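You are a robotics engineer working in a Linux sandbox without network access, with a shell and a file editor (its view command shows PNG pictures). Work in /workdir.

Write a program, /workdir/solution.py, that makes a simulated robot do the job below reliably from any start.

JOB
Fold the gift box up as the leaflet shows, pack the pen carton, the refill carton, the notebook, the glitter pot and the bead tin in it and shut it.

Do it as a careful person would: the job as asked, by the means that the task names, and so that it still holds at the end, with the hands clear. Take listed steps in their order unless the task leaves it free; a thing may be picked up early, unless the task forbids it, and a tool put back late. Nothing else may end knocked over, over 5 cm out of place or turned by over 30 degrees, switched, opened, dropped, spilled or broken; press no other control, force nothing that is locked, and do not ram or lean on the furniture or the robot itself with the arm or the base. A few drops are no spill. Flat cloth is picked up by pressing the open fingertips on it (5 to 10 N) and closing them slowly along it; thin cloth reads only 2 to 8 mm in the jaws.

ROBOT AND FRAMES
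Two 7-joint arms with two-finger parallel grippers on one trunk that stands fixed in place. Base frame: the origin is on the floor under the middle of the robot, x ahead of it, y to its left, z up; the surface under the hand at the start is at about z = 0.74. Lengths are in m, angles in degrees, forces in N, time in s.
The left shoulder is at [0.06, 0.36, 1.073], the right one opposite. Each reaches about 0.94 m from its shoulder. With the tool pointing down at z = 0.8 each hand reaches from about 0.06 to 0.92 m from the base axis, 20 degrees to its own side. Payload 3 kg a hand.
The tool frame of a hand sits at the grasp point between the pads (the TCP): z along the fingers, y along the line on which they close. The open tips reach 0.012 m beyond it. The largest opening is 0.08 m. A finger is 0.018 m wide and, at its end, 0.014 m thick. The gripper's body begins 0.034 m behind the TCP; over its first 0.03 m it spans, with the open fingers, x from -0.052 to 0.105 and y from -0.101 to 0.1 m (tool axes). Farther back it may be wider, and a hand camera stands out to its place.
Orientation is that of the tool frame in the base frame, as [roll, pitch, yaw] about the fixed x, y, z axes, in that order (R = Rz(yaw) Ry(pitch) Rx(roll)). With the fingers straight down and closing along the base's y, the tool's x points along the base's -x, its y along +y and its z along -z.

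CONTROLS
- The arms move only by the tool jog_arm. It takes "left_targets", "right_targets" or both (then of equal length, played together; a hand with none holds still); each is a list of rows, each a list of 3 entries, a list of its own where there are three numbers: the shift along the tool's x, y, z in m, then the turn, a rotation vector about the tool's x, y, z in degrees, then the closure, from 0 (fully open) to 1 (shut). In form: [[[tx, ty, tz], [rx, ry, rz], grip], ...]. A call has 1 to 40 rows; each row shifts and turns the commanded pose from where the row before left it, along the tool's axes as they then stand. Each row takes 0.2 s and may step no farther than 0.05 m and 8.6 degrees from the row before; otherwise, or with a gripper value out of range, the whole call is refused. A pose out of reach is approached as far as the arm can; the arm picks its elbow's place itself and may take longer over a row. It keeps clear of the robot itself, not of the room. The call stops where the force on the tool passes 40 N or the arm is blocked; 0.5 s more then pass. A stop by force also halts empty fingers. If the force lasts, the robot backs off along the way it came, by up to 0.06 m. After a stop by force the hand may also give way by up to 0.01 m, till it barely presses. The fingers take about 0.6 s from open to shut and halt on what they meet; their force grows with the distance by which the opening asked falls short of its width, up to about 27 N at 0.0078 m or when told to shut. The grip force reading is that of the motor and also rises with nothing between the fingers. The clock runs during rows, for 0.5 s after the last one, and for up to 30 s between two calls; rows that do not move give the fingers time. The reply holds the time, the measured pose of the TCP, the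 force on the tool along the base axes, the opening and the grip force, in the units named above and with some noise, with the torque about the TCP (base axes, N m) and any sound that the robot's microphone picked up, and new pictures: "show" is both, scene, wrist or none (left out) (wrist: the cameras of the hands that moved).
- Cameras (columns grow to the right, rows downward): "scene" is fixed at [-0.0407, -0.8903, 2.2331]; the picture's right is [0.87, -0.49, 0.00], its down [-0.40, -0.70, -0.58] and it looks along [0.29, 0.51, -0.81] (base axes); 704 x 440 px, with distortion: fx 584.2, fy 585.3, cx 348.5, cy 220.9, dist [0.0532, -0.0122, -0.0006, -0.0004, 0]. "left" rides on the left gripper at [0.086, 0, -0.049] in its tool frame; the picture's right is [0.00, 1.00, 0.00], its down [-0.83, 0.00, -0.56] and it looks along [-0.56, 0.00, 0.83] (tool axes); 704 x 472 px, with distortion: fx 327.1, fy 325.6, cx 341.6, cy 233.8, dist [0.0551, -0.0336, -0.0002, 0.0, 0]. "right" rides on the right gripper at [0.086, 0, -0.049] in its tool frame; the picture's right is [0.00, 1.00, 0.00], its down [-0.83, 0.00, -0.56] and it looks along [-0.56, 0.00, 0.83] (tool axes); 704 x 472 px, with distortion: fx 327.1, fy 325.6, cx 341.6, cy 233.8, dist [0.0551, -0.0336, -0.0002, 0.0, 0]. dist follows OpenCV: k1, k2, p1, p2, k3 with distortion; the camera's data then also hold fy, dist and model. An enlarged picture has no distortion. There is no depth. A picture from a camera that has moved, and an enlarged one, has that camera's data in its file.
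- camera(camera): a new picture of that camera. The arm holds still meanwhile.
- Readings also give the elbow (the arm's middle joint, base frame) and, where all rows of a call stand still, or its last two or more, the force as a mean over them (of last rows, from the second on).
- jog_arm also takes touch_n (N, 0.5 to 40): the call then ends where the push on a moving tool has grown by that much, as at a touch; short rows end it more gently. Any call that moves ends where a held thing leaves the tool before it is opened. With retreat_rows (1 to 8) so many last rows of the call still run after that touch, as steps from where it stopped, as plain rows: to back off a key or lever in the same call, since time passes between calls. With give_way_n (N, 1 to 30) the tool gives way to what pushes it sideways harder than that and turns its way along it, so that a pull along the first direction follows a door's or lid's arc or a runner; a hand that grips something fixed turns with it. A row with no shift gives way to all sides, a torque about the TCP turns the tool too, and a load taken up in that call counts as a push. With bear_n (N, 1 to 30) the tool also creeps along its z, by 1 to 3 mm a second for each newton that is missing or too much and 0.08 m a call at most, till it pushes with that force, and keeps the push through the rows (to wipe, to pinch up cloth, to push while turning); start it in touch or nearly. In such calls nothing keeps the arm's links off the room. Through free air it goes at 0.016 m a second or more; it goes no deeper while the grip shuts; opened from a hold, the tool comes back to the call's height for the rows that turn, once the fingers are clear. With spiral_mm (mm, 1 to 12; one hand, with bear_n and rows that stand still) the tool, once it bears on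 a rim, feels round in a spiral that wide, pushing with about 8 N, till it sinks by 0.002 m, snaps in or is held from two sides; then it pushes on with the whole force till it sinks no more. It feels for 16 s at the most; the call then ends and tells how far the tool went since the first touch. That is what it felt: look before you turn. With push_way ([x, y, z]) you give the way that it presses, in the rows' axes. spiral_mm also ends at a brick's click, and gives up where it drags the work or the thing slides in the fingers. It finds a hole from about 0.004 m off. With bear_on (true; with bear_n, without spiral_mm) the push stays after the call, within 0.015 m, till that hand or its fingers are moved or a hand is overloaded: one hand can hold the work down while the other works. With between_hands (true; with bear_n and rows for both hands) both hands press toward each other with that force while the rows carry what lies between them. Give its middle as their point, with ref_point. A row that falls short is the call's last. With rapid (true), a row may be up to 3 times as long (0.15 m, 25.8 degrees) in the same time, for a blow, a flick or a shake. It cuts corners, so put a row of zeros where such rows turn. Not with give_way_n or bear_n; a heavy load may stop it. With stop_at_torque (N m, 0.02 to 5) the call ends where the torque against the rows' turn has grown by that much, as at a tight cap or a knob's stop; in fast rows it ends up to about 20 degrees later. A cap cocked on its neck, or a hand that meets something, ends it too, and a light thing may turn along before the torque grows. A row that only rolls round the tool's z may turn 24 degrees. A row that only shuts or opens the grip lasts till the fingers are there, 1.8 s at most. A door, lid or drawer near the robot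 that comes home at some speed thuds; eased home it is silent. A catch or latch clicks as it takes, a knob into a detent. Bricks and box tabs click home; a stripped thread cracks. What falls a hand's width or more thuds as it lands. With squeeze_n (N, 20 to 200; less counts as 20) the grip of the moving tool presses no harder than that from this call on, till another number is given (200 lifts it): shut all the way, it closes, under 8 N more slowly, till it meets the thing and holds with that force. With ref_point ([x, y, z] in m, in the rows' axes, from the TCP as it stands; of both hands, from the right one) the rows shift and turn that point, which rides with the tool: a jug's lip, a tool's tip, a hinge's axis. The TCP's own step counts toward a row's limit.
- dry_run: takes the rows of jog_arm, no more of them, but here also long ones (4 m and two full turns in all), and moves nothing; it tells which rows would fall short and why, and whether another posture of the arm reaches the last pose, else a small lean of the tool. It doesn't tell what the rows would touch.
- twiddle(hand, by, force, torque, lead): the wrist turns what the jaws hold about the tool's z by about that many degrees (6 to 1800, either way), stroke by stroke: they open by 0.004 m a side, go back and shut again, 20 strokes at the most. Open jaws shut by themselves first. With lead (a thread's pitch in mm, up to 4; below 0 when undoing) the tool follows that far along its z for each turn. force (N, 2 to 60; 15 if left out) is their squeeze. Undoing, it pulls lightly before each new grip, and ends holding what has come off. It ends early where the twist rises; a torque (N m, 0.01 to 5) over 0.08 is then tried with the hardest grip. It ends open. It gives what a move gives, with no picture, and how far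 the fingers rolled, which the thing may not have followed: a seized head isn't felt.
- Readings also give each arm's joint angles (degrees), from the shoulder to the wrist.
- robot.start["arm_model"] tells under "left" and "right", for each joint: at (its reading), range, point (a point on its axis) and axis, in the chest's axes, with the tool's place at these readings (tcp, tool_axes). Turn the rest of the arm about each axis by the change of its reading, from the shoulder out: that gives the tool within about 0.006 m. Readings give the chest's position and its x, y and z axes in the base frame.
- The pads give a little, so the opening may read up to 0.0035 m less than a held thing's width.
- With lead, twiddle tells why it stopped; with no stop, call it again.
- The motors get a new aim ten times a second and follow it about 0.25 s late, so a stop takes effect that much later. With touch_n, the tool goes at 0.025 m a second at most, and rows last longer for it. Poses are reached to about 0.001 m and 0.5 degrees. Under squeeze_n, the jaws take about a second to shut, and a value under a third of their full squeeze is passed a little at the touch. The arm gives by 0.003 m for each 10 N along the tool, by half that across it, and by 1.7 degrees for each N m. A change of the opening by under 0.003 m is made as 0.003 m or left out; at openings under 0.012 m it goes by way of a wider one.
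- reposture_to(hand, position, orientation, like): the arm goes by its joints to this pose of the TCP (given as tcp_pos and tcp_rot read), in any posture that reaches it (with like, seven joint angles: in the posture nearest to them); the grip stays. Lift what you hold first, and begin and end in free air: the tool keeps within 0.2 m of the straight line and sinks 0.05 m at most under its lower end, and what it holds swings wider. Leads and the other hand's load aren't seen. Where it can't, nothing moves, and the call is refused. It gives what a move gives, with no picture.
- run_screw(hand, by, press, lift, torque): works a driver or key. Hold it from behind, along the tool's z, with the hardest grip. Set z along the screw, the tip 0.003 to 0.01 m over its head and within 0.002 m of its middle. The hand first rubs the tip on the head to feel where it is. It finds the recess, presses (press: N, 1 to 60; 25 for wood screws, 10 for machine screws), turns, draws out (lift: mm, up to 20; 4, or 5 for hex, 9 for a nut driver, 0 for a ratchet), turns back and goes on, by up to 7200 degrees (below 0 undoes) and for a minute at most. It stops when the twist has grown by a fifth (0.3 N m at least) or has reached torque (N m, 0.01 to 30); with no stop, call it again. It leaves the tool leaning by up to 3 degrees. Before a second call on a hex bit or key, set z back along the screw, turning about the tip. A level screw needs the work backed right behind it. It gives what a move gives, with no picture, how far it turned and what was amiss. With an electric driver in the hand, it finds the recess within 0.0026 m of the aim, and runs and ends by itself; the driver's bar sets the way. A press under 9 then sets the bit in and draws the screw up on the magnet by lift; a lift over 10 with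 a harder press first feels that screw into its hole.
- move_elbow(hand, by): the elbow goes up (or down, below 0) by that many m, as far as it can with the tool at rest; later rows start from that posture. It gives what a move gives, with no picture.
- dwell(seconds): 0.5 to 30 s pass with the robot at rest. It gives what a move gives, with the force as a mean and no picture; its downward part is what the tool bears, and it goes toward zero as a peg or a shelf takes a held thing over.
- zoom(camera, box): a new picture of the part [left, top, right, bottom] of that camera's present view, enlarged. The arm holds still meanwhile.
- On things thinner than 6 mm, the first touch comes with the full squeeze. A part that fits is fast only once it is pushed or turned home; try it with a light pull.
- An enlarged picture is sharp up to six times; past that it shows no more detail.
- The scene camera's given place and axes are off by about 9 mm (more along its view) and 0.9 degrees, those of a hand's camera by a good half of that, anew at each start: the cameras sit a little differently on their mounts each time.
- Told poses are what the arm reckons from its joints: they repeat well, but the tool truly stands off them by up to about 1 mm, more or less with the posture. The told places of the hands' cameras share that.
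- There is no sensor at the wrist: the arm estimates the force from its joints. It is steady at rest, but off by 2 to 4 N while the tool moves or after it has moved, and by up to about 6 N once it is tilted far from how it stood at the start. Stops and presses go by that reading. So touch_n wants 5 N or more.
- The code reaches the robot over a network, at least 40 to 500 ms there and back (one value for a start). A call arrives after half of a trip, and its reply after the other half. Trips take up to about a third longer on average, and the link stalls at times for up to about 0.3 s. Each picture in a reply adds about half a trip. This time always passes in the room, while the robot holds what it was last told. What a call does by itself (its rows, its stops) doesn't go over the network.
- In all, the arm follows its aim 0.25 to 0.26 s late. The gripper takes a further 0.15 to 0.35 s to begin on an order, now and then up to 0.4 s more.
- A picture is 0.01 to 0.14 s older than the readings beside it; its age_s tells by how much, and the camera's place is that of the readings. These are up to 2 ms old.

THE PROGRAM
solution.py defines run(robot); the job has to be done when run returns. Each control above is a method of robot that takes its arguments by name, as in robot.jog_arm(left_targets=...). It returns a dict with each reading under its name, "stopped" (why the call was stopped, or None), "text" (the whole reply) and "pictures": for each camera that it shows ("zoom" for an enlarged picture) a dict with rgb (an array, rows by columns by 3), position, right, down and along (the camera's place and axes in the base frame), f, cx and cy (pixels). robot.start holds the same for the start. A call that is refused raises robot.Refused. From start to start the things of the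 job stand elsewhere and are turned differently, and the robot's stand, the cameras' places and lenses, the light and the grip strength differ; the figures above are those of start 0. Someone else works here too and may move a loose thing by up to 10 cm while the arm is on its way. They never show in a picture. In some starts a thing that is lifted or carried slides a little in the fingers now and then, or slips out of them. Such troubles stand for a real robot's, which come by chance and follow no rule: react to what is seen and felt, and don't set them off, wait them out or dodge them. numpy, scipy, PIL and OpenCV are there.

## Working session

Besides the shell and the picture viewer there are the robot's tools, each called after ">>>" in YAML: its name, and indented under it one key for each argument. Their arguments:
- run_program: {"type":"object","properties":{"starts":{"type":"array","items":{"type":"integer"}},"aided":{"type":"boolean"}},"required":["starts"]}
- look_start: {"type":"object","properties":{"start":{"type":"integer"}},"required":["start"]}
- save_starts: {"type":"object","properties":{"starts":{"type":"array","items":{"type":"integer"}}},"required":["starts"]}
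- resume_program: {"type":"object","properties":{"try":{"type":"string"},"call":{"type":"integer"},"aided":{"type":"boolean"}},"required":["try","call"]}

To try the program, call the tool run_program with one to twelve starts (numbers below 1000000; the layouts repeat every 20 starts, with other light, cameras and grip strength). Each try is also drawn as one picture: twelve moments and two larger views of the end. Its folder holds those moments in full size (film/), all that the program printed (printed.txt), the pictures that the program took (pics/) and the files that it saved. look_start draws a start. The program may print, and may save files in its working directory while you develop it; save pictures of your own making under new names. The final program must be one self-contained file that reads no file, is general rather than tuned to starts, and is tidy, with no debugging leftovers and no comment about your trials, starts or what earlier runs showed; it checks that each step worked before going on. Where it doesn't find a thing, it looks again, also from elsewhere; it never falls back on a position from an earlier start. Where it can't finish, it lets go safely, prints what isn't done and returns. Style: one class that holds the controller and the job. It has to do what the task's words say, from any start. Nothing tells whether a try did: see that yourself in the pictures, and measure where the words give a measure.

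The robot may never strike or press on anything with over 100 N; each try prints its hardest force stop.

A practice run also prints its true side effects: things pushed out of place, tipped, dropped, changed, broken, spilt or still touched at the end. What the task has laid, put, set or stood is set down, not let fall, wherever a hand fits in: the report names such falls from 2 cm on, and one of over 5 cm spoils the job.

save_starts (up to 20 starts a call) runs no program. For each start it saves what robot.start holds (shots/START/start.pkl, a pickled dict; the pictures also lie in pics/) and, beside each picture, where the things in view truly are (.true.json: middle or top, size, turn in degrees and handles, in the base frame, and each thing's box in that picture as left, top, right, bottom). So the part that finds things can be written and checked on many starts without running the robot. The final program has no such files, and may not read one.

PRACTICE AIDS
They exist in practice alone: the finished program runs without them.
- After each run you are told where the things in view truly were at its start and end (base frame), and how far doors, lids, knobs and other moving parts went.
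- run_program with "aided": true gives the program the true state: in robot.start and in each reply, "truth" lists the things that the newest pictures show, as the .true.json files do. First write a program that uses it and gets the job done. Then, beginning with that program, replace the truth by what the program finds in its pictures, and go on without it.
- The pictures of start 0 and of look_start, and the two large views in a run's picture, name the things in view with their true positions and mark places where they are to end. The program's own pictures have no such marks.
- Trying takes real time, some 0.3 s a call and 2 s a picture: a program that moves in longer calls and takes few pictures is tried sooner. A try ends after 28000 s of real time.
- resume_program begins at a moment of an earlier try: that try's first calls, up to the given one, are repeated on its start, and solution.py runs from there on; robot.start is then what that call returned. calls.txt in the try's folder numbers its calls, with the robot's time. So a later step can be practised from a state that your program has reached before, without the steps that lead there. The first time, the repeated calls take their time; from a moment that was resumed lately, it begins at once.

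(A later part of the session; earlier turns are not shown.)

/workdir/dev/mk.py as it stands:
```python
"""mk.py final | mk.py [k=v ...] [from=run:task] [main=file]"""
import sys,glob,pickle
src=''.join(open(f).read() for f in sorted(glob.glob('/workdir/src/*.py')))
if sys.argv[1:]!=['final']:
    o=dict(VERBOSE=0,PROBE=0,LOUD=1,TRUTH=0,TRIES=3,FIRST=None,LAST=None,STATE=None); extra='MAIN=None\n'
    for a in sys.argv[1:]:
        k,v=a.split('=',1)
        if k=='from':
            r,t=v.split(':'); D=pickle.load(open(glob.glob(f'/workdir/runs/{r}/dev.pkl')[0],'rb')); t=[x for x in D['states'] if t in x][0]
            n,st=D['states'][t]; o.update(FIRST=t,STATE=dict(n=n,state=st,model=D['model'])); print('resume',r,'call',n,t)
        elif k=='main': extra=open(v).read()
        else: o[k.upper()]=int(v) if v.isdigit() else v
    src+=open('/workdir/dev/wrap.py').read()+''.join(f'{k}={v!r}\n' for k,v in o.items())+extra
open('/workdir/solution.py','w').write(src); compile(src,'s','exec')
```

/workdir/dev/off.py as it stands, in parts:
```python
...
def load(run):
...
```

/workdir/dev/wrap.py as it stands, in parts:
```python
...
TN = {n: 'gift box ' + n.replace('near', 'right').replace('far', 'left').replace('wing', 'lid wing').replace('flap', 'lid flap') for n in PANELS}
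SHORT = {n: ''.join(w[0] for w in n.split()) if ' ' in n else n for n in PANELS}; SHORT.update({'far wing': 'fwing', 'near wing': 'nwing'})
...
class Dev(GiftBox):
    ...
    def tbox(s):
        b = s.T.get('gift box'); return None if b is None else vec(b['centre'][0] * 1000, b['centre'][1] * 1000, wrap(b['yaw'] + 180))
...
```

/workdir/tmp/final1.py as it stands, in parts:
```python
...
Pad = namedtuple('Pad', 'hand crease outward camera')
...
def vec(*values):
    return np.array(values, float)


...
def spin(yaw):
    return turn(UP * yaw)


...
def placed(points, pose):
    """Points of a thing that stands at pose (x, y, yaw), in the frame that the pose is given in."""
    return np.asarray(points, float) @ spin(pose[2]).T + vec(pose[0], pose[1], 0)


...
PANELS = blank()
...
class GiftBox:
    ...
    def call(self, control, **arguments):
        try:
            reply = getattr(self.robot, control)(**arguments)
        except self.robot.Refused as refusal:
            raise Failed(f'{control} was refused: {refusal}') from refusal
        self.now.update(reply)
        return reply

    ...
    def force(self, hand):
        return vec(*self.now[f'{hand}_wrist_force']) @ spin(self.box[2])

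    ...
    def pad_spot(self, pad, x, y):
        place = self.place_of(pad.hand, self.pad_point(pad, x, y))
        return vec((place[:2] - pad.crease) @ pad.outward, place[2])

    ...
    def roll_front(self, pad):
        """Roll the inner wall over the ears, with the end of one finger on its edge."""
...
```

>>> run_program:
  starts: [129,121,149,141]
  aided: true

```text
start 129: the program ran to its end; ended at 378 s after 182 calls; force stops 0; side effects: none; picture: runs/106_start129/film.png
truly, at the start (base frame, m): gift box middle [0.523, -0.038, 0.741], turned -159.0 degrees; pen carton middle [0.573, 0.33, 0.768], turned -94.0 degrees; gift box inside top [0.524, -0.039, 0.743], turned -159.0 degrees; refill carton middle [0.517, 0.342, 0.766], turned -91.0 degrees; notebook middle [0.425, 0.383, 0.766], turned -88.0 degrees; glitter pot middle [0.447, 0.29, 0.767], turned -92.0 degrees; bead tin middle [0.372, 0.292, 0.767], turned -92.0 degrees; gift box front wall middle [0.479, 0.075, 0.741], turned to -0.0 degrees (shut 90.0, open 0.0); gift box wall top middle [0.469, 0.1, 0.741], turned to -0.0 degrees (shut 90.0, open 0.0); gift box inner wall middle [0.46, 0.125, 0.741], turned to 0.0 degrees (shut 90.0, open 0.0); gift box right front ear middle [0.371, 0.034, 0.741], turned to -0.0 degrees (shut 90.0, open 0.0); gift box left front ear middle [0.586, 0.118, 0.741], turned to -0.0 degrees (shut 90.0, open 0.0); order board middle [0.468, 0.334, 0.749], turned -92.0 degrees; gift box right side middle [0.416, -0.08, 0.741], turned to 0.0 degrees (shut 90.0, open 0.0); gift box left side middle [0.631, 0.004, 0.741], turned to 0.0 degrees (shut 90.0, open 0.0); gift box back wall middle [0.567, -0.15, 0.741], turned to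 -0.0 degrees (shut 90.0, open 0.0)
truly, at the end (base frame, m): gift box middle [0.517, -0.033, 0.741], turned 177.0 degrees; pen carton middle [0.573, 0.33, 0.768], turned -94.0 degrees; gift box inside top [0.517, -0.035, 0.743], turned 177.0 degrees; refill carton middle [0.517, 0.342, 0.766], turned -91.0 degrees; notebook middle [0.425, 0.383, 0.766], turned -88.0 degrees; glitter pot middle [0.447, 0.29, 0.767], turned -92.0 degrees; bead tin middle [0.372, 0.292, 0.767], turned -92.0 degrees; gift box wall top middle [0.522, 0.06, 0.79], turned to 82.7 degrees (shut 90.0, open 0.0); gift box lid flap middle [0.499, -0.38, 0.741], turned to 0.0 degrees (shut 90.0, open 0.0); gift box front wall middle [0.522, 0.063, 0.766], turned to 89.4 degrees (shut 90.0, open 0.0); gift box inner wall middle [0.521, 0.056, 0.767], turned to 96.4 degrees (shut 90.0, open 0.0); gift box left front ear middle [0.584, 0.057, 0.766], turned to 89.6 degrees (shut 90.0, open 0.0); gift box right front ear middle [0.459, 0.063, 0.766], turned to 89.6 degrees (shut 90.0, open 0.0); gift box lid middle [0.504, -0.269, 0.742], turned to -0.1 degrees (shut 90.0, open 0.0); gift box right lid wing middle [0.399, -0.267, 0.742], turned to 0.0 degrees (shut 90.0, open 0.0); gift box left lid wing middle [0.61, -0.278, 0.742], turned to 0.0 degrees (shut 90.0, open 0.0)
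truly, parts that move: gift box front wall turns from 90 (shut) to 0 (open) degrees: -0 at the start, -0 to 89.9 on the way, 89.4 at the end; gift box wall top turns from 90 (shut) to 0 (open) degrees: -0 at the start, -0 to 83.3 on the way, 82.7 at the end; gift box inner wall turns from 90 (shut) to 0 (open) degrees: 0 at the start, 0 to 110.3 on the way, 96.4 at the end; gift box right front ear turns from 90 (shut) to 0 (open) degrees: -0 at the start, -25.9 to 151.9 on the way, 89.6 at the end; gift box left front ear turns from 90 (shut) to 0 (open) degrees: -0 at the start, -24.4 to 153.7 on the way, 89.6 at the end; gift box right side turns from 90 (shut) to 0 (open) degrees: 0 at the start, 0 to 145.5 on the way, 89.4 at the end; gift box left side turns from 90 (shut) to 0 (open) degrees: 0 at the start, 0 to 145 on the way, 89.4 at the end; gift box back wall turns from 90 (shut) to 0 (open) degrees: -0 at the start, -0.2 to 0.4 on the way, 0.1 at the end
  room box [523.8 -37.1  21.3] [0.8 0.9 0.3] edge 318.0 board [468. 334. 178.] leaf [746.  -8.  18.] foot 220 [10.   9.9  9.9  9.9 10.   9.9 10.   9.9]
  look 50 d3.0 [-0.2  1.   0.2] 137 0.83 {'ns': (85, 85), 'nfe': (1, -11), 'nbe': (0, -11)} 
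  look 94 d2.7 [ 0.1  0.4 -0.3] 110 1.00 {'fs': (85, 84), 'ffe': (0, -9), 'fbe': (-9, -9)} 
  R 165 8 [-44.3  67.1] [-0.4  0.2  5. ] [ 0.5 -0.4 30. ] [ 0.5 -1.   0.2] {'fw': 83, 'wt': 63, 'iw': 15, 'nfe': 92, 'ffe': 92, 'fs': 82}
  R 168 5 [-40.9  32.1] [-1.  -5.1  4.5] [ 0.5 -0.4 30. ] [ 0.5 -1.   0.2] {'fw': 83, 'wt': 70, 'iw': 59, 'nfe': 89, 'ffe': 89, 'fs': 89}
end 269 MB 182 377 rt 571

start 121: the program ran to its end; ended at 344 s after 194 calls; force stops 0; side effects: none; picture: runs/106_start121/film.png
truly, at the start (base frame, m): gift box middle [0.478, -0.153, 0.741], turned 180.0 degrees; pen carton middle [0.537, 0.231, 0.768], turned -85.0 degrees; gift box inside top [0.478, -0.154, 0.743], turned 180.0 degrees; refill carton middle [0.479, 0.234, 0.766], turned -82.0 degrees; notebook middle [0.382, 0.261, 0.766], turned -79.0 degrees; glitter pot middle [0.418, 0.172, 0.767], turned -83.0 degrees; bead tin middle [0.343, 0.163, 0.767], turned -83.0 degrees; gift box leaflet middle [0.713, -0.212, 0.873], turned -93.0 degrees; gift box left side middle [0.594, -0.154, 0.741], turned to 0.0 degrees (shut 90.0, open 0.0); gift box front wall middle [0.479, -0.032, 0.741], turned to -0.0 degrees (shut 90.0, open 0.0); gift box wall top middle [0.479, -0.004, 0.741], turned to -0.0 degrees (shut 90.0, open 0.0); gift box left front ear middle [0.595, -0.031, 0.741], turned to -0.0 degrees (shut 90.0, open 0.0); gift box back wall middle [0.477, -0.273, 0.741], turned to -0.0 degrees (shut 90.0, open 0.0); gift box right side middle [0.363, -0.152, 0.741], turned to 0.0 degrees (shut 90.0, open 0.0); gift box inner wall middle [0.48, 0.022, 0.741], turned to 0.0 degrees (shut 90.0, open 0.0); gift box left back ear middle [0.593, -0.274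, 0.741], turned to 0.0 degrees (shut 90.0, open 0.0)
truly, at the end (base frame, m): gift box middle [0.44, -0.147, 0.741], turned -177.0 degrees; pen carton middle [0.537, 0.231, 0.768], turned -85.0 degrees; gift box inside top [0.44, -0.149, 0.743], turned -177.0 degrees; refill carton middle [0.479, 0.234, 0.766], turned -82.0 degrees; notebook middle [0.382, 0.261, 0.766], turned -79.0 degrees; glitter pot middle [0.418, 0.172, 0.767], turned -83.0 degrees; bead tin middle [0.343, 0.163, 0.767], turned -83.0 degrees; gift box wall top middle [0.435, -0.054, 0.79], turned to 88.7 degrees (shut 90.0, open 0.0); gift box lid flap middle [0.457, -0.494, 0.742], turned to 0.0 degrees (shut 90.0, open 0.0); gift box front wall middle [0.435, -0.051, 0.766], turned to 89.4 degrees (shut 90.0, open 0.0); gift box inner wall middle [0.435, -0.058, 0.766], turned to 90.5 degrees (shut 90.0, open 0.0); gift box right front ear middle [0.373, -0.057, 0.766], turned to 89.6 degrees (shut 90.0, open 0.0); gift box left front ear middle [0.497, -0.051, 0.766], turned to 89.6 degrees (shut 90.0, open 0.0); gift box lid middle [0.452, -0.383, 0.741], turned to -0.0 degrees (shut 90.0, open 0.0); gift box right lid wing middle [0.346, -0.392, 0.742], turned to 0.0 degrees (shut 90.0, open 0.0); gift box left lid wing middle [0.557, -0.381, 0.742], turned to 0.1 degrees (shut 90.0, open 0.0)
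truly, parts that move: gift box left side turns from 90 (shut) to 0 (open) degrees: 0 at the start, 0 to 145.8 on the way, 89.4 at the end; gift box front wall turns from 90 (shut) to 0 (open) degrees: -0 at the start, -0 to 89.8 on the way, 89.4 at the end; gift box wall top turns from 90 (shut) to 0 (open) degrees: -0 at the start, -0 to 89.7 on the way, 88.7 at the end; gift box left front ear turns from 90 (shut) to 0 (open) degrees: -0 at the start, -26.8 to 153.3 on the way, 89.6 at the end; gift box back wall turns from 90 (shut) to 0 (open) degrees: -0 at the start, -0.1 to 0.4 on the way, 0 at the end; gift box right side turns from 90 (shut) to 0 (open) degrees: 0 at the start, 0 to 145.5 on the way, 89.3 at the end; gift box inner wall turns from 90 (shut) to 0 (open) degrees: 0 at the start, 0 to 108.8 on the way, 90.5 at the end; gift box left back ear turns from 90 (shut) to 0 (open) degrees: 0 at the start, -26.8 to 152 on the way, 84.5 at the end
  room box [ 477.6 -153.3   -0.4] [-0.4 -0.3 -0.4] edge 216.0 board [432. 218.   8.] leaf [ 620. -206.   -3.] foot 145 [10.  10.   9.8 10.   9.8 10.   9.9  9.9]
  look 50 d1.6 [-1.   1.  -0.2] 104 0.81 {'ns': (85, 84), 'nfe': (3, -10), 'nbe': (0, -10)} 
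  look 94 d3.1 [-0.4  0.7  0.2] 111 1.00 {'fs': (84, 84), 'ffe': (0, -11), 'fbe': (-11, -11)} 
  R 176 8 [-44.9  67.2] [-3.4 -0.8  4.7] [ 2.6 -0.  30.9] [0.7 1.2 0.2] {'fw': 84, 'wt': 64, 'iw': 15, 'nfe': 89, 'ffe': 94, 'ns': 86}
  R 179 5 [-41.2  32.5] [-0.2 -5.   5.9] [ 1.7 -0.2 31.2] [0.7 1.2 0.2] {'fw': 83, 'wt': 74, 'iw': 54, 'nfe': 89, 'ffe': 89, 'fs': 90}
  look 191 d0.3 [-1.1 -1.4 -0. ] 486 0.97 {'fw': (86, 89), 'wt': (89, 89), 'iw': (99, 90)} 
end 270 MB 194 343 rt 568

start 149: the program ran to its end; ended at 366 s after 195 calls; force stops 0; side effects: none; picture: runs/106_start149/film.png
truly, at the start (base frame, m): gift box middle [0.523, -0.038, 0.741], turned -159.0 degrees; pen carton middle [0.573, 0.33, 0.768], turned -94.0 degrees; gift box inside top [0.524, -0.039, 0.743], turned -159.0 degrees; refill carton middle [0.517, 0.342, 0.766], turned -91.0 degrees; notebook middle [0.425, 0.383, 0.766], turned -88.0 degrees; glitter pot middle [0.447, 0.29, 0.767], turned -92.0 degrees; bead tin middle [0.372, 0.292, 0.767], turned -92.0 degrees; gift box leaflet middle [0.832, 0.019, 0.873], turned -73.0 degrees; gift box left side middle [0.631, 0.004, 0.741], turned to 0.0 degrees (shut 90.0, open 0.0); order board middle [0.468, 0.334, 0.749], turned -92.0 degrees; gift box left front ear middle [0.586, 0.118, 0.741], turned to -0.0 degrees (shut 90.0, open 0.0); gift box front wall middle [0.479, 0.075, 0.741], turned to -0.0 degrees (shut 90.0, open 0.0); gift box left back ear middle [0.675, -0.108, 0.741], turned to 0.0 degrees (shut 90.0, open 0.0); gift box wall top middle [0.469, 0.1, 0.741], turned to -0.0 degrees (shut 90.0, open 0.0); gift box inner wall middle [0.46, 0.125, 0.741], turned to 0.0 degrees (shut 90.0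, open 0.0); gift box back wall middle [0.567, -0.15, 0.741], turned to -0.0 degrees (shut 90.0, open 0.0)
truly, at the end (base frame, m): gift box middle [0.515, -0.035, 0.741], turned 177.0 degrees; pen carton middle [0.573, 0.33, 0.768], turned -94.0 degrees; gift box inside top [0.515, -0.036, 0.743], turned 177.0 degrees; refill carton middle [0.517, 0.342, 0.766], turned -91.0 degrees; notebook middle [0.425, 0.383, 0.766], turned -88.0 degrees; glitter pot middle [0.447, 0.29, 0.767], turned -92.0 degrees; bead tin middle [0.372, 0.292, 0.767], turned -92.0 degrees; gift box wall top middle [0.521, 0.059, 0.79], turned to 87.2 degrees (shut 90.0, open 0.0); gift box lid flap middle [0.495, -0.381, 0.742], turned to 0.0 degrees (shut 90.0, open 0.0); gift box front wall middle [0.521, 0.062, 0.766], turned to 89.4 degrees (shut 90.0, open 0.0); gift box inner wall middle [0.521, 0.055, 0.766], turned to 92.0 degrees (shut 90.0, open 0.0); gift box left front ear middle [0.584, 0.055, 0.766], turned to 89.6 degrees (shut 90.0, open 0.0); gift box right front ear middle [0.459, 0.062, 0.766], turned to 89.6 degrees (shut 90.0, open 0.0); gift box lid middle [0.501, -0.271, 0.741], turned to 0.0 degrees (shut 90.0, open 0.0); gift box right lid wing middle [0.396, -0.268, 0.742], turned to 0.0 degrees (shut 90.0, open 0.0); gift box left lid wing middle [0.607, -0.28, 0.742], turned to 0.0 degrees (shut 90.0, open 0.0)
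truly, parts that move: gift box left side turns from 90 (shut) to 0 (open) degrees: 0 at the start, 0 to 143.8 on the way, 89.3 at the end; gift box left front ear turns from 90 (shut) to 0 (open) degrees: -0 at the start, -21.2 to 154 on the way, 89.6 at the end; gift box front wall turns from 90 (shut) to 0 (open) degrees: -0 at the start, -0 to 89.7 on the way, 89.4 at the end; gift box left back ear turns from 90 (shut) to 0 (open) degrees: 0 at the start, -21.2 to 154.7 on the way, 89.5 at the end; gift box wall top turns from 90 (shut) to 0 (open) degrees: -0 at the start, -0 to 88.2 on the way, 87.2 at the end; gift box inner wall turns from 90 (shut) to 0 (open) degrees: 0 at the start, 0 to 107.2 on the way, 92 at the end; gift box back wall turns from 90 (shut) to 0 (open) degrees: -0 at the start, -0.1 to 0.4 on the way, -0 at the end; gift box right back ear turns from 90 (shut) to 0 (open) degrees: 0 at the start, -25.9 to 152.7 on the way, 84 at the end
  room box [523.7 -38.3  21.2] [ 0.7 -0.3  0.2] edge 318.0 board [470. 332. 178.] leaf [746.  -8.  17.] foot 221 [10.  10.   9.9 10.   9.8  9.9  9.9 10. ]
  look 50 d1.9 [-0.8 -0.4  0.3] 131 0.91 {'ns': (85, 84), 'nfe': (3, -10), 'nbe': (-1, -10)} 
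  look 106 d2.9 [ 0.5  0.2 -0.2] 115 0.99 {'fs': (83, 83), 'ffe': (0, -7), 'fbe': (-7, -7)} 
  R 177 8 [-44.4  67. ] [-1.6 -1.6  4.4] [ 1.6  2.  30. ] [-0.9  0.7  0.1] {'fw': 84, 'wt': 64, 'iw': 15, 'nfe': 94, 'ffe': 89, 'fs': 87}
  R 180 5 [-40.7  32.2] [ 0.4 -6.   5.8] [ 1.7  1.6 29.6] [-0.9  0.7  0.1] {'fw': 84, 'wt': 74, 'iw': 55, 'nfe': 89, 'ffe': 89, 'fs': 89}
  look 192 d0.4 [ 0.6 -0.5 -0.5] 523 0.97 {'fw': (86, 89), 'wt': (90, 87), 'iw': (99, 92)} 
end 270 MB 195 365 rt 595

start 141: the program ran to its end; ended at 334 s after 193 calls; force stops 0; side effects: none; picture: runs/106_start141/film.png
truly, at the start (base frame, m): gift box middle [0.478, -0.153, 0.741], turned 180.0 degrees; pen carton middle [0.537, 0.231, 0.768], turned -85.0 degrees; gift box inside top [0.478, -0.154, 0.743], turned 180.0 degrees; refill carton middle [0.479, 0.234, 0.766], turned -83.0 degrees; notebook middle [0.382, 0.261, 0.766], turned -79.0 degrees; glitter pot middle [0.418, 0.171, 0.767], turned -83.0 degrees; bead tin middle [0.343, 0.162, 0.767], turned -83.0 degrees; gift box leaflet middle [0.713, -0.212, 0.873], turned -93.0 degrees; gift box left side middle [0.594, -0.154, 0.741], turned to 0.0 degrees (shut 90.0, open 0.0); gift box left front ear middle [0.595, -0.031, 0.741], turned to -0.0 degrees (shut 90.0, open 0.0); order board middle [0.432, 0.219, 0.749], turned -83.0 degrees; gift box left back ear middle [0.593, -0.274, 0.741], turned to 0.0 degrees (shut 90.0, open 0.0); gift box front wall middle [0.479, -0.032, 0.741], turned to -0.0 degrees (shut 90.0, open 0.0); gift box wall top middle [0.479, -0.005, 0.741], turned to -0.0 degrees (shut 90.0, open 0.0); gift box inner wall middle [0.48, 0.022, 0.741], turned to 0.0 degrees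 (shut 90.0, open 0.0); gift box back wall middle [0.477, -0.274, 0.741], turned to -0.0 degrees (shut 90.0, open 0.0)
truly, at the end (base frame, m): gift box middle [0.443, -0.149, 0.741], turned -177.0 degrees; pen carton middle [0.537, 0.231, 0.768], turned -85.0 degrees; gift box inside top [0.443, -0.151, 0.743], turned -177.0 degrees; refill carton middle [0.479, 0.234, 0.766], turned -83.0 degrees; notebook middle [0.382, 0.261, 0.766], turned -79.0 degrees; glitter pot middle [0.418, 0.171, 0.767], turned -83.0 degrees; bead tin middle [0.343, 0.162, 0.767], turned -83.0 degrees; gift box wall top middle [0.438, -0.056, 0.79], turned to 83.3 degrees (shut 90.0, open 0.0); gift box lid flap middle [0.46, -0.496, 0.741], turned to 0.0 degrees (shut 90.0, open 0.0); gift box front wall middle [0.438, -0.053, 0.766], turned to 89.4 degrees (shut 90.0, open 0.0); gift box inner wall middle [0.438, -0.06, 0.767], turned to 95.8 degrees (shut 90.0, open 0.0); gift box left front ear middle [0.501, -0.053, 0.766], turned to 89.6 degrees (shut 90.0, open 0.0); gift box right front ear middle [0.375, -0.059, 0.766], turned to 89.6 degrees (shut 90.0, open 0.0); gift box lid middle [0.454, -0.385, 0.742], turned to -0.1 degrees (shut 90.0, open 0.0); gift box left lid wing middle [0.56, -0.383, 0.742], turned to 0.0 degrees (shut 90.0, open 0.0); gift box right lid wing middle [0.349, -0.394, 0.742], turned to 0.1 degrees (shut 90.0, open 0.0)
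truly, parts that move: gift box left side turns from 90 (shut) to 0 (open) degrees: 0 at the start, 0 to 145.6 on the way, 88.9 at the end; gift box left front ear turns from 90 (shut) to 0 (open) degrees: -0 at the start, -26.2 to 154.8 on the way, 89.6 at the end; gift box left back ear turns from 90 (shut) to 0 (open) degrees: 0 at the start, -26.2 to 153.2 on the way, 83.5 at the end; gift box front wall turns from 90 (shut) to 0 (open) degrees: -0 at the start, -0 to 90.1 on the way, 89.4 at the end; gift box wall top turns from 90 (shut) to 0 (open) degrees: -0 at the start, -0 to 84.1 on the way, 83.3 at the end; gift box inner wall turns from 90 (shut) to 0 (open) degrees: 0 at the start, 0 to 112.7 on the way, 95.8 at the end; gift box back wall turns from 90 (shut) to 0 (open) degrees: -0 at the start, -0.1 to 0.4 on the way, 0.1 at the end; gift box right side turns from 90 (shut) to 0 (open) degrees: 0 at the start, 0 to 145.7 on the way, 88.9 at the end
  room box [ 478.6 -152.5   -0.4] [ 0.6  0.5 -0.4] edge 218.0 board [432. 218.   8.] leaf [ 620. -214.   -3.] foot 144 [10.  10.   9.9  9.9 10.  10.   9.9  9.9]
  look 50 d2.1 [ 0.5 -0.2 -0.3] 161 0.91 {'ns': (84, 84), 'nfe': (-10, -10), 'nbe': (0, -10)} 
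  look 94 d2.8 [0.5 0.8 0.4] 123 1.00 {'fs': (84, 84), 'ffe': (0, -10), 'fbe': (-10, -10)} 
  R 176 8 [-44.8  66.2] [ 1.  -0.6  5.2] [ 0.2 -2.9 28.6] [-0.8 -0.4  0.1] {'fw': 84, 'wt': 65, 'iw': 15, 'nfe': 89, 'ffe': 94, 'fs': 83}
  R 179 5 [-40.8  30.3] [ 2.4 -3.4  3.9] [-0.  -2.7 28.9] [-0.8 -0.4  0.1] {'fw': 85, 'wt': 71, 'iw': 61, 'nfe': 89, 'ffe': 89, 'fs': 89}
  look 190 d0.3 [ 0.4 -1.3 -0.1] 412 0.92 {'fw': (63, 89), 'wt': (51, 83), 'iw': (63, 96)} 
end 270 MB 193 334 rt 560
```

```bash
cd /workdir; cat > tmp/mk_roll.py <<'E'
import sys,pickle,subprocess
D=pickle.load(open('/workdir/runs/106_start129/dev.pkl','rb'))
body=open(sys.argv[1]).read()
head='''
MODEL=%r
_run=run
def run(robot):
    robot.start.setdefault('arm_model',MODEL); _run(robot)
NAMES=('front wall','wall top','inner wall','near front ear','far front ear','near side','far side')
pad = Pad('left', (0, 96.5), (0, 1), (-1, 0))
def prep(d):
    d.task='x'
    for c in ('left','right','scene'): d.call('camera',camera=c)
    d.box=d.tbox(); d.angle.update({n:d.T[TN[n]]['now'] for n in PANELS if TN[n] in d.T})
    d.held=('right',(0,-78)); print(d.box,{SHORT[n]:round(a) for n,a in d.angle.items()})
    d.box0=d.box.copy()
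def rep(d,t):
    for c in ('right','left'): d.call('camera',camera=c)
    print(t,d.pad_spot(pad,0,-31),d.force('left'),((d.tbox()-d.box0)@spin(d.box[2]))[:2],' '.join('%%s %%d'%%(SHORT[n],round(d.T[TN[n]]['now'])) for n in NAMES if TN[n] in d.T and d.n-d.fresh[TN[n]]<3))
def stepwise(d,every=2):
    mv=d.move
    def move(h,way,*a,**k):
        if h=='left' and a and a[0] in (40,25,30):
            n=every if a[0]==40 else 1
            for i in range(0,len(way),n):
                try: mv(h,way[i:i+n],*a,**k)
                finally: rep(d,'%%d.%%d'%%(a[0],i))
        else: mv(h,way,*a,**k)
    d.move=move
''' % (D['model'],)
open('/workdir/tmp/m_x.py','w').write(head+body)
subprocess.run(['python3','dev/mk.py','truth=0','loud=0','verbose=0','tries=1','main=tmp/m_x.py'])
E
cat > tmp/b1.py <<'E'
def MAIN(d):
    prep(d); stepwise(d); d.roll_front(pad)
E
python3 tmp/mk_roll.py tmp/b1.py
```

```text
(no output)
```

>>> resume_program:
  try: "105_start129"
  call: 160
  aided: true

```text
start 129: the program ran to its end; ended at 369 s after 32 calls; force stops 0; side effects: gift box is still touched; gift box inner is still touched; gift box right side is still touched; gift box left side is still touched; picture: runs/107_start129/film.png
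truly, at the start (base frame, m): gift box middle [0.523, -0.038, 0.741], turned -159.0 degrees; pen carton middle [0.573, 0.33, 0.768], turned -94.0 degrees; gift box inside top [0.524, -0.039, 0.743], turned -159.0 degrees; refill carton middle [0.517, 0.342, 0.766], turned -91.0 degrees; notebook middle [0.425, 0.383, 0.766], turned -88.0 degrees; glitter pot middle [0.447, 0.29, 0.767], turned -92.0 degrees; bead tin middle [0.372, 0.292, 0.767], turned -92.0 degrees; gift box front wall middle [0.479, 0.075, 0.741], turned to -0.0 degrees (shut 90.0, open 0.0); gift box wall top middle [0.469, 0.1, 0.741], turned to -0.0 degrees (shut 90.0, open 0.0); gift box inner wall middle [0.46, 0.125, 0.741], turned to 0.0 degrees (shut 90.0, open 0.0); gift box right front ear middle [0.371, 0.034, 0.741], turned to -0.0 degrees (shut 90.0, open 0.0); gift box left front ear middle [0.586, 0.118, 0.741], turned to -0.0 degrees (shut 90.0, open 0.0); order board middle [0.468, 0.334, 0.749], turned -92.0 degrees; gift box right side middle [0.416, -0.08, 0.741], turned to 0.0 degrees (shut 90.0, open 0.0); gift box left side middle [0.631, 0.004, 0.741], turned to 0.0 degrees (shut 90.0, open 0.0); gift box back wall middle [0.567, -0.15, 0.741], turned to -0.0 degrees (shut 90.0, open 0.0)
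truly, at the end (base frame, m): gift box middle [0.518, -0.034, 0.741], turned 177.0 degrees; gift box inside top [0.518, -0.036, 0.743], turned 177.0 degrees; bead tin middle [0.372, 0.292, 0.767], turned -92.0 degrees; gift box inner wall middle [0.522, 0.04, 0.779], turned to 47.5 degrees (shut 90.0, open 0.0); gift box wall top middle [0.523, 0.064, 0.79], turned to 79.7 degrees (shut 90.0, open 0.0); gift box front wall middle [0.524, 0.065, 0.766], turned to 84.2 degrees (shut 90.0, open 0.0); gift box back wall middle [0.512, -0.155, 0.742], turned to 0.4 degrees (shut 90.0, open 0.0); gift box right front ear middle [0.461, 0.063, 0.766], turned to 89.3 degrees (shut 90.0, open 0.0); gift box right back ear middle [0.449, -0.124, 0.765], turned to 88.8 degrees (shut 90.0, open 0.0); gift box left back ear middle [0.578, -0.133, 0.765], turned to 84.3 degrees (shut 90.0, open 0.0); gift box right side middle [0.427, -0.029, 0.766], turned to 89.8 degrees (shut 90.0, open 0.0); gift box left side middle [0.61, -0.039, 0.766], turned to 89.8 degrees (shut 90.0, open 0.0); gift box lid middle [0.506, -0.27, 0.742], turned to -0.4 degrees (shut 90.0, open 0.0); gift box right lid wing middle [0.4, -0.268, 0.742], turned to 0.0 degrees (shut 90.0, open 0.0); gift box left lid wing middle [0.612, -0.279, 0.742], turned to 0.0 degrees (shut 90.0, open 0.0); gift box lid flap middle [0.5, -0.381, 0.742], turned to 0.0 degrees (shut 90.0, open 0.0)
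truly, parts that move: gift box front wall turns from 90 (shut) to 0 (open) degrees: -0 at the start, -0 to 84.9 on the way, 84.2 at the end; gift box wall top turns from 90 (shut) to 0 (open) degrees: -0 at the start, -0 to 88 on the way, 79.7 at the end; gift box inner wall turns from 90 (shut) to 0 (open) degrees: 0 at the start, 0 to 47.5 on the way, 47.5 at the end; gift box right front ear turns from 90 (shut) to 0 (open) degrees: -0 at the start, -27.9 to 151.6 on the way, 89.3 at the end; gift box left front ear turns from 90 (shut) to 0 (open) degrees: -0 at the start, -26.1 to 153.8 on the way, 84.3 at the end; gift box right side turns from 90 (shut) to 0 (open) degrees: 0 at the start, 0 to 146.5 on the way, 89.8 at the end; gift box left side turns from 90 (shut) to 0 (open) degrees: 0 at the start, 0 to 145.6 on the way, 89.8 at the end; gift box back wall turns from 90 (shut) to 0 (open) degrees: -0 at the start, -0.1 to 0.4 on the way, 0.4 at the end
[518. -34.  -3.] {'floor': 0, 'fw': 46, 'wt': 1, 'iw': 1, 'bw': 0, 'lid': 0, 'flap': 0, 'ns': 86, 'nfe': 83, 'nbe': 89, 'nwing': 0, 'fs': 84, 'ffe': 81, 'fbe': 85, 'fwing': 0}
40.0 [32.7 94.3] [-1.1  3.6 10. ] [0. 0.] fw 64 wt 6 iw 6 nfe 86 ffe 84 ns 86 fs 82
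40.2 [-0.9 98.3] [-1.8  0.9 11. ] [0. 0.] fw 77 wt 14 iw 14 nfe 88 ns 86 fs 82
40.4 [-29.1  85.5] [-0.1  1.   5.9] [0. 0.] fw 80 wt 43 iw 15 nfe 88 ns 86 fs 82
40.6 [-45.2  67. ] [-1.5 -0.2  4.2] [0. 0.] fw 85 wt 62 iw 16 nfe 89 ns 86 fs 83
25.0 [-46.2  53.9] [ 0.5 -0.7  4.1] [0. 0.] fw 82 wt 79 iw 17 nfe 89 ns 86 fs 86
25.1 [-45.5  48. ] [ 0.9 -2.8  4.6] [0. 0.] fw 82 wt 86 iw 17 nfe 89 ns 88 fs 88
25.2 [-45.4  44.1] [ 1.7 -3.8  5.2] [0. 0.] fw 82 wt 88 iw 20 nfe 89 ns 89 fs 89
25.3 [-44.7  40.9] [ 1.5 -4.5  6.3] [0. 0.] fw 83 wt 88 iw 25 nfe 89 ns 90 fs 90
25.4 [-41.7  31.4] [-0.3 -3.1  5.7] [0. 0.] fw 84 wt 80 iw 48 nfe 89 ns 90 fs 90
end 88 MB 32 368 rt 57
```

```bash
cd /workdir; cat > tmp/b1.py <<'E'
def MAIN(d):
    prep(d); d.box=vec(*placed((0,2,0),d.box)[:2],d.box[2])
    try: d.roll_front(pad)
    except Failed as f: print(str(f)[:60])
    rep(d,'end')
E
python3 tmp/mk_roll.py tmp/b1.py
```

```text
(no output)
```

>>> resume_program:
  try: "105_start129"
  call: 160
  aided: true

```text
start 129: the program ran to its end; ended at 355 s after 9 calls; force stops 0; side effects: gift box is still touched; gift box inner is still touched; gift box right side is still touched; gift box left side is still touched; picture: runs/108_start129/film.png
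truly, at the start (base frame, m): gift box middle [0.523, -0.038, 0.741], turned -159.0 degrees; pen carton middle [0.573, 0.33, 0.768], turned -94.0 degrees; gift box inside top [0.524, -0.039, 0.743], turned -159.0 degrees; refill carton middle [0.517, 0.342, 0.766], turned -91.0 degrees; notebook middle [0.425, 0.383, 0.766], turned -88.0 degrees; glitter pot middle [0.447, 0.29, 0.767], turned -92.0 degrees; bead tin middle [0.372, 0.292, 0.767], turned -92.0 degrees; gift box front wall middle [0.479, 0.075, 0.741], turned to -0.0 degrees (shut 90.0, open 0.0); gift box wall top middle [0.469, 0.1, 0.741], turned to -0.0 degrees (shut 90.0, open 0.0); gift box inner wall middle [0.46, 0.125, 0.741], turned to 0.0 degrees (shut 90.0, open 0.0); gift box right front ear middle [0.371, 0.034, 0.741], turned to -0.0 degrees (shut 90.0, open 0.0); gift box left front ear middle [0.586, 0.118, 0.741], turned to -0.0 degrees (shut 90.0, open 0.0); order board middle [0.468, 0.334, 0.749], turned -92.0 degrees; gift box right side middle [0.416, -0.08, 0.741], turned to 0.0 degrees (shut 90.0, open 0.0); gift box left side middle [0.631, 0.004, 0.741], turned to 0.0 degrees (shut 90.0, open 0.0); gift box back wall middle [0.567, -0.15, 0.741], turned to -0.0 degrees (shut 90.0, open 0.0)
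truly, at the end (base frame, m): gift box middle [0.518, -0.034, 0.741], turned 177.0 degrees; gift box inside top [0.518, -0.036, 0.743], turned 177.0 degrees; bead tin middle [0.372, 0.292, 0.767], turned -92.0 degrees; gift box inner wall middle [0.522, 0.042, 0.779], turned to 59.1 degrees (shut 90.0, open 0.0); gift box wall top middle [0.524, 0.064, 0.791], turned to 71.3 degrees (shut 90.0, open 0.0); gift box front wall middle [0.524, 0.065, 0.766], turned to 83.4 degrees (shut 90.0, open 0.0); gift box back wall middle [0.512, -0.155, 0.742], turned to 0.3 degrees (shut 90.0, open 0.0); gift box right front ear middle [0.461, 0.062, 0.766], turned to 89.2 degrees (shut 90.0, open 0.0); gift box right back ear middle [0.449, -0.124, 0.765], turned to 88.9 degrees (shut 90.0, open 0.0); gift box left back ear middle [0.578, -0.133, 0.765], turned to 84.4 degrees (shut 90.0, open 0.0); gift box right side middle [0.427, -0.03, 0.766], turned to 89.7 degrees (shut 90.0, open 0.0); gift box left side middle [0.61, -0.039, 0.766], turned to 89.7 degrees (shut 90.0, open 0.0); gift box lid middle [0.506, -0.27, 0.742], turned to -0.4 degrees (shut 90.0, open 0.0); gift box right lid wing middle [0.4, -0.268, 0.742], turned to 0.0 degrees (shut 90.0, open 0.0); gift box left lid wing middle [0.612, -0.279, 0.742], turned to 0.0 degrees (shut 90.0, open 0.0); gift box lid flap middle [0.5, -0.381, 0.742], turned to 0.0 degrees (shut 90.0, open 0.0)
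truly, parts that move: gift box front wall turns from 90 (shut) to 0 (open) degrees: -0 at the start, -0 to 83.4 on the way, 83.4 at the end; gift box wall top turns from 90 (shut) to 0 (open) degrees: -0 at the start, -0 to 71.3 on the way, 71.3 at the end; gift box inner wall turns from 90 (shut) to 0 (open) degrees: 0 at the start, 0 to 59.1 on the way, 59.1 at the end; gift box right front ear turns from 90 (shut) to 0 (open) degrees: -0 at the start, -0 to 89.2 on the way, 89.2 at the end; gift box left front ear turns from 90 (shut) to 0 (open) degrees: -0 at the start, -0 to 90.8 on the way, 89.2 at the end; gift box right side turns from 90 (shut) to 0 (open) degrees: 0 at the start, 0 to 89.7 on the way, 89.7 at the end; gift box left side turns from 90 (shut) to 0 (open) degrees: 0 at the start, 0 to 89.7 on the way, 89.7 at the end; gift box back wall turns from 90 (shut) to 0 (open) degrees: -0 at the start, -0 to 0.3 on the way, 0.3 at the end
[518. -34.  -3.] {'floor': 0, 'fw': 46, 'wt': 1, 'iw': 1, 'bw': 0, 'lid': 0, 'flap': 0, 'ns': 86, 'nfe': 83, 'nbe': 89, 'nwing': 0, 'fs': 84, 'ffe': 81, 'fbe': 85, 'fwing': 0}
end [-41.8  31.3] [ 0.2 -3.9  4.8] [0. 0.] fw 83 wt 71 iw 59 nfe 89 ffe 89 ns 90 fs 90
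end 88 MB 9 354 rt 23
```

```bash
cd /workdir; cat > tmp/b1.py <<'E'
def MAIN(d):
    prep(d); d.box=vec(*placed((0,1,0),d.box)[:2],d.box[2]); d.angle['front wall']+=3
    mv=d.move
    def move(h,way,*a,**k):
        try: mv(h,way,*a,**k)
        finally:
            if a and a[0] in (40,25): rep(d,len(way))
    d.move=move
    try: d.roll_front(pad)
    except Failed as f: print(str(f)[:60])
E
python3 tmp/mk_roll.py tmp/b1.py
```

```text
(no output)
```

>>> resume_program:
  try: "105_start129"
  call: 160
  aided: true

```text
start 129: the program ran to its end; ended at 354 s after 11 calls; force stops 0; side effects: gift box is still touched; gift box inner is still touched; picture: runs/109_start129/film.png
truly, at the start (base frame, m): gift box middle [0.523, -0.038, 0.741], turned -159.0 degrees; pen carton middle [0.573, 0.33, 0.768], turned -94.0 degrees; gift box inside top [0.524, -0.039, 0.743], turned -159.0 degrees; refill carton middle [0.517, 0.342, 0.766], turned -91.0 degrees; notebook middle [0.425, 0.383, 0.766], turned -88.0 degrees; glitter pot middle [0.447, 0.29, 0.767], turned -92.0 degrees; bead tin middle [0.372, 0.292, 0.767], turned -92.0 degrees; gift box front wall middle [0.479, 0.075, 0.741], turned to -0.0 degrees (shut 90.0, open 0.0); gift box wall top middle [0.469, 0.1, 0.741], turned to -0.0 degrees (shut 90.0, open 0.0); gift box inner wall middle [0.46, 0.125, 0.741], turned to 0.0 degrees (shut 90.0, open 0.0); gift box right front ear middle [0.371, 0.034, 0.741], turned to -0.0 degrees (shut 90.0, open 0.0); gift box left front ear middle [0.586, 0.118, 0.741], turned to -0.0 degrees (shut 90.0, open 0.0); order board middle [0.468, 0.334, 0.749], turned -92.0 degrees; gift box right side middle [0.416, -0.08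, 0.741], turned to 0.0 degrees (shut 90.0, open 0.0); gift box left side middle [0.631, 0.004, 0.741], turned to 0.0 degrees (shut 90.0, open 0.0); gift box back wall middle [0.567, -0.15, 0.741], turned to -0.0 degrees (shut 90.0, open 0.0)
truly, at the end (base frame, m): gift box middle [0.517, -0.057, 0.742], turned 177.0 degrees; gift box inside top [0.517, -0.059, 0.743], turned 177.0 degrees; bead tin middle [0.372, 0.292, 0.767], turned -92.0 degrees; gift box inner wall middle [0.523, 0.071, 0.812], turned to 1.9 degrees (shut 90.0, open 0.0); gift box wall top middle [0.523, 0.065, 0.786], turned to 16.8 degrees (shut 90.0, open 0.0); gift box front wall middle [0.522, 0.052, 0.762], turned to 58.3 degrees (shut 90.0, open 0.0); gift box back wall middle [0.511, -0.178, 0.741], turned to 0.0 degrees (shut 90.0, open 0.0); gift box right front ear middle [0.457, 0.042, 0.768], turned to 85.0 degrees (shut 90.0, open 0.0); gift box left front ear middle [0.588, 0.036, 0.77], turned to 82.4 degrees (shut 90.0, open 0.0); gift box right back ear middle [0.446, -0.148, 0.768], turned to 88.8 degrees (shut 90.0, open 0.0); gift box left back ear middle [0.581, -0.157, 0.769], turned to 84.1 degrees (shut 90.0, open 0.0); gift box right side middle [0.423, -0.053, 0.766], turned to 85.4 degrees (shut 90.0, open 0.0); gift box left side middle [0.612, -0.062, 0.765], turned to 81.1 degrees (shut 90.0, open 0.0); gift box lid middle [0.505, -0.293, 0.741], turned to -0.0 degrees (shut 90.0, open 0.0); gift box right lid wing middle [0.399, -0.291, 0.742], turned to 0.0 degrees (shut 90.0, open 0.0); gift box left lid wing middle [0.61, -0.302, 0.742], turned to 0.0 degrees (shut 90.0, open 0.0)
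truly, parts that move: gift box front wall turns from 90 (shut) to 0 (open) degrees: -0 at the start, -0 to 75.2 on the way, 58.3 at the end; gift box wall top turns from 90 (shut) to 0 (open) degrees: -0 at the start, -0 to 18.3 on the way, 16.8 at the end; gift box inner wall turns from 90 (shut) to 0 (open) degrees: 0 at the start, 0 to 2.7 on the way, 1.9 at the end; gift box right front ear turns from 90 (shut) to 0 (open) degrees: -0 at the start, -0 to 87.8 on the way, 85 at the end; gift box left front ear turns from 90 (shut) to 0 (open) degrees: -0 at the start, -0 to 86.5 on the way, 82.4 at the end; gift box right side turns from 90 (shut) to 0 (open) degrees: 0 at the start, 0 to 86.3 on the way, 85.4 at the end; gift box left side turns from 90 (shut) to 0 (open) degrees: 0 at the start, 0 to 83.5 on the way, 81.1 at the end; gift box back wall turns from 90 (shut) to 0 (open) degrees: -0 at the start, -0 to 0.3 on the way, 0 at the end
[518. -34.  -3.] {'floor': 0, 'fw': 46, 'wt': 1, 'iw': 1, 'bw': 0, 'lid': 0, 'flap': 0, 'ns': 86, 'nfe': 83, 'nbe': 89, 'nwing': 0, 'fs': 84, 'ffe': 81, 'fbe': 85, 'fwing': 0}
8 [-43.5  64.9] [-0.7  2.   2.5] [0. 0.] fw 75 wt 18 iw 3 nfe 88 ffe 86 ns 86 fs 81
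5 [-44.7  53.8] [-0.4  0.6 -0.4] [  0.2 -23. ] fw 58 wt 17 iw 2 nfe 85 ffe 82 ns 85 fs 81
stopped in row 5 (left hand): the force on the tool changed 
end 88 MB 11 353 rt 27
```

```bash
cd /workdir; grep -h "'fw'" runs/106_*/log.txt runs/098_*/log.txt runs/09[5-7]_*/log.txt 2>/dev/null | grep -v "  R " | grep -E "'fw': \((4|5)" | cut -c1-150 | head -50
cat > tmp/b1.py <<'E'
def MAIN(d):
    prep(d); rep(d,'start')
    inner = partial(d.at, pad, opening=48, y=-24)
    for spot in ((-38, 55), (-37, 49), (-36, 44), (-35, 40)):
        try: d.move('left', [inner(spot, (0, -6))], 25)
        finally: rep(d,spot)
E
python3 tmp/mk_roll.py tmp/b1.py
```

```text
  look 171 d0.4 [-0.7 -1.2 -0.2] 82 0.87 {'fw': (47, 47), 'wt': (0, 1), 'iw': (3, 1), 'nbe': (94, 89), 'fbe': (92, 85)} 
  look 160 d0.7 [-0.5  1.  -0.2] 103 0.93 {'fw': (47, 47), 'wt': (1, 1), 'iw': (2, 1), 'nbe': (92, 85), 'fbe': (92, 85)} 
  look 171 d0.4 [ 0.8  0.4 -0.1] 87 0.92 {'fw': (46, 46), 'wt': (0, 1), 'iw': (2, 1), 'fbe': (92, 84)} 
  look 172 d0.6 [ 0.9 -0.7 -0.1] 92 0.92 {'fw': (47, 46), 'wt': (0, 1), 'iw': (2, 1), 'nbe': (92, 84)} 
  look 172 d0.7 [ 0.3  1.  -0.4] 85 0.90 {'fw': (47, 47), 'wt': (0, 1), 'iw': (3, 1), 'nfe': (78, 83), 'fbe': (94, 87)} 
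  look 171 d0.6 [ 0.  -0.   0.4] 92 0.92 {'fw': (46, 46), 'wt': (1, 1), 'iw': (2, 1), 'nbe': (96, 89), 'fbe': (90, 85)} 
  look 183 d0.8 [ 0.5  0.5 -0.5] 121 0.94 {'fw': (47, 47), 'wt': (0, 1), 'iw': (3, 1), 'fbe': (92, 84)} 
  look 150 d0.8 [ 0.1 -0.3  0.1] 84 0.91 {'fw': (47, 47), 'wt': (0, 1), 'iw': (2, 1), 'fbe': (94, 88)} 
  look 160 d0.6 [-0.7  0.1 -0.5] 100 0.79 {'fw': (46, 46), 'wt': (0, 1), 'iw': (2, 1), 'nbe': (90, 85)} 
  look 172 d0.2 [ 0.3  0.1 -0.1] 87 0.88 {'fw': (47, 48), 'wt': (0, 1), 'iw': (3, 1), 'fbe': (94, 84)} 
  look 183 d0.3 [-0.1  1.6 -0.3] 88 0.94 {'fw': (47, 47), 'wt': (0, 1), 'iw': (3, 1), 'ns': (86, 80), 'nbe': (94, 85), 'fbe': (94, 84)} 
  look 171 d0.4 [0.5 0.7 0.4] 128 0.89 {'fw': (47, 46), 'wt': (0, 1), 'iw': (2, 1), 'fbe': (92, 85)} 
  look 185 d0.4 [-1.  -1.1  0.5] 358 0.90 {'fw': (49, 51), 'wt': (46, 43), 'iw': (59, 62), 'nfe': (76, 83), 'ffe': (77, 83)} 
  look 188 d0.6 [-1.5 -1.5  0.5] 279 0.98 {'fw': (49, 51), 'wt': (40, 43), 'iw': (62, 62), 'nfe': (76, 83), 'ffe': (77, 83)} 
  look 205 d0.2 [ 0.2 -0.8 -0.4] 399 0.92 {'fw': (42, 51), 'wt': (48, 43), 'iw': (60, 62), 'nfe': (77, 83)} 
  look 208 d0.8 [-0.5 -0.9 -0.3] 318 0.99 {'fw': (50, 51), 'wt': (40, 43), 'iw': (66, 62), 'nfe': (77, 83)} 
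  look 225 d0.4 [-0.7 -1.1 -0.5] 366 0.89 {'fw': (43, 51), 'wt': (48, 42), 'iw': (59, 62), 'ffe': (78, 83)} 
  look 228 d0.8 [-1.2 -1.5 -0.4] 276 0.98 {'fw': (49, 51), 'wt': (40, 42), 'iw': (41, 62), 'ffe': (78, 83)} 
  look 171 d0.4 [0.3 0.  0.4] 107 0.94 {'fw': (47, 48), 'wt': (1, 1), 'iw': (2, 1), 'fbe': (92, 84)} 
  look 161 d0.8 [0.3 0.1 0.1] 117 0.91 {'fw': (47, 47), 'wt': (1, 1), 'iw': (2, 1), 'fbe': (92, 83)} 
  look 403 d1.0 [-0.1  0.5 -0.4] 85 0.87 {'fw': (47, 47), 'wt': (1, 1), 'iw': (1, 1), 'nfe': (78, 83)} 
  look 421 d2.4 [-0.8 -4.7 -0.5] 27 0.38 {'fw': (57, 89), 'wt': (12, 86), 'iw': (3, 93), 'ffe': (78, 90)} 
  look 426 d1.4 [-0.1 -1.1 -0.2] 394 0.92 {'fw': (58, 89), 'wt': (12, 86), 'iw': (3, 93), 'nfe': (79, 90), 'ffe': (78, 90)} 
  look 293 d0.4 [ 0.3 -0.5 -0.4] 95 0.90 {'fw': (48, 48), 'wt': (1, 1), 'iw': (3, 1), 'fbe': (94, 88)} 
  look 297 d0.3 [-0.8  0.3 -0.2] 87 0.92 {'fw': (47, 47), 'wt': (1, 1), 'iw': (3, 1), 'nbe': (94, 86), 'fbe': (94, 86)} 
  look 216 d0.6 [-1.3  0.3  0.2] 83 0.97 {'fw': (46, 46), 'wt': (0, 1), 'iw': (3, 1), 'fbe': (92, 85)} 
  look 234 d1.9 [-1.8 -3.2 -0.7] 10 0.19 {'fw': (58, 89), 'wt': (12, 88), 'iw': (3, 92), 'ns': (85, 90), 'ffe': (76, 90), 'fbe': (92, 85)} 
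  look 239 d2.0 [-0.4 -1.3  0.4] 389 0.93 {'fw': (58, 89), 'wt': (12, 88), 'iw': (3, 92), 'nfe': (78, 90), 'ffe': (77, 90)} 
  look 247 d0.6 [-0.6  0.4 -0.4] 95 0.96 {'fw': (47, 47), 'wt': (0, 1), 'iw': (2, 1), 'nbe': (92, 85), 'fbe': (92, 85)} 
```

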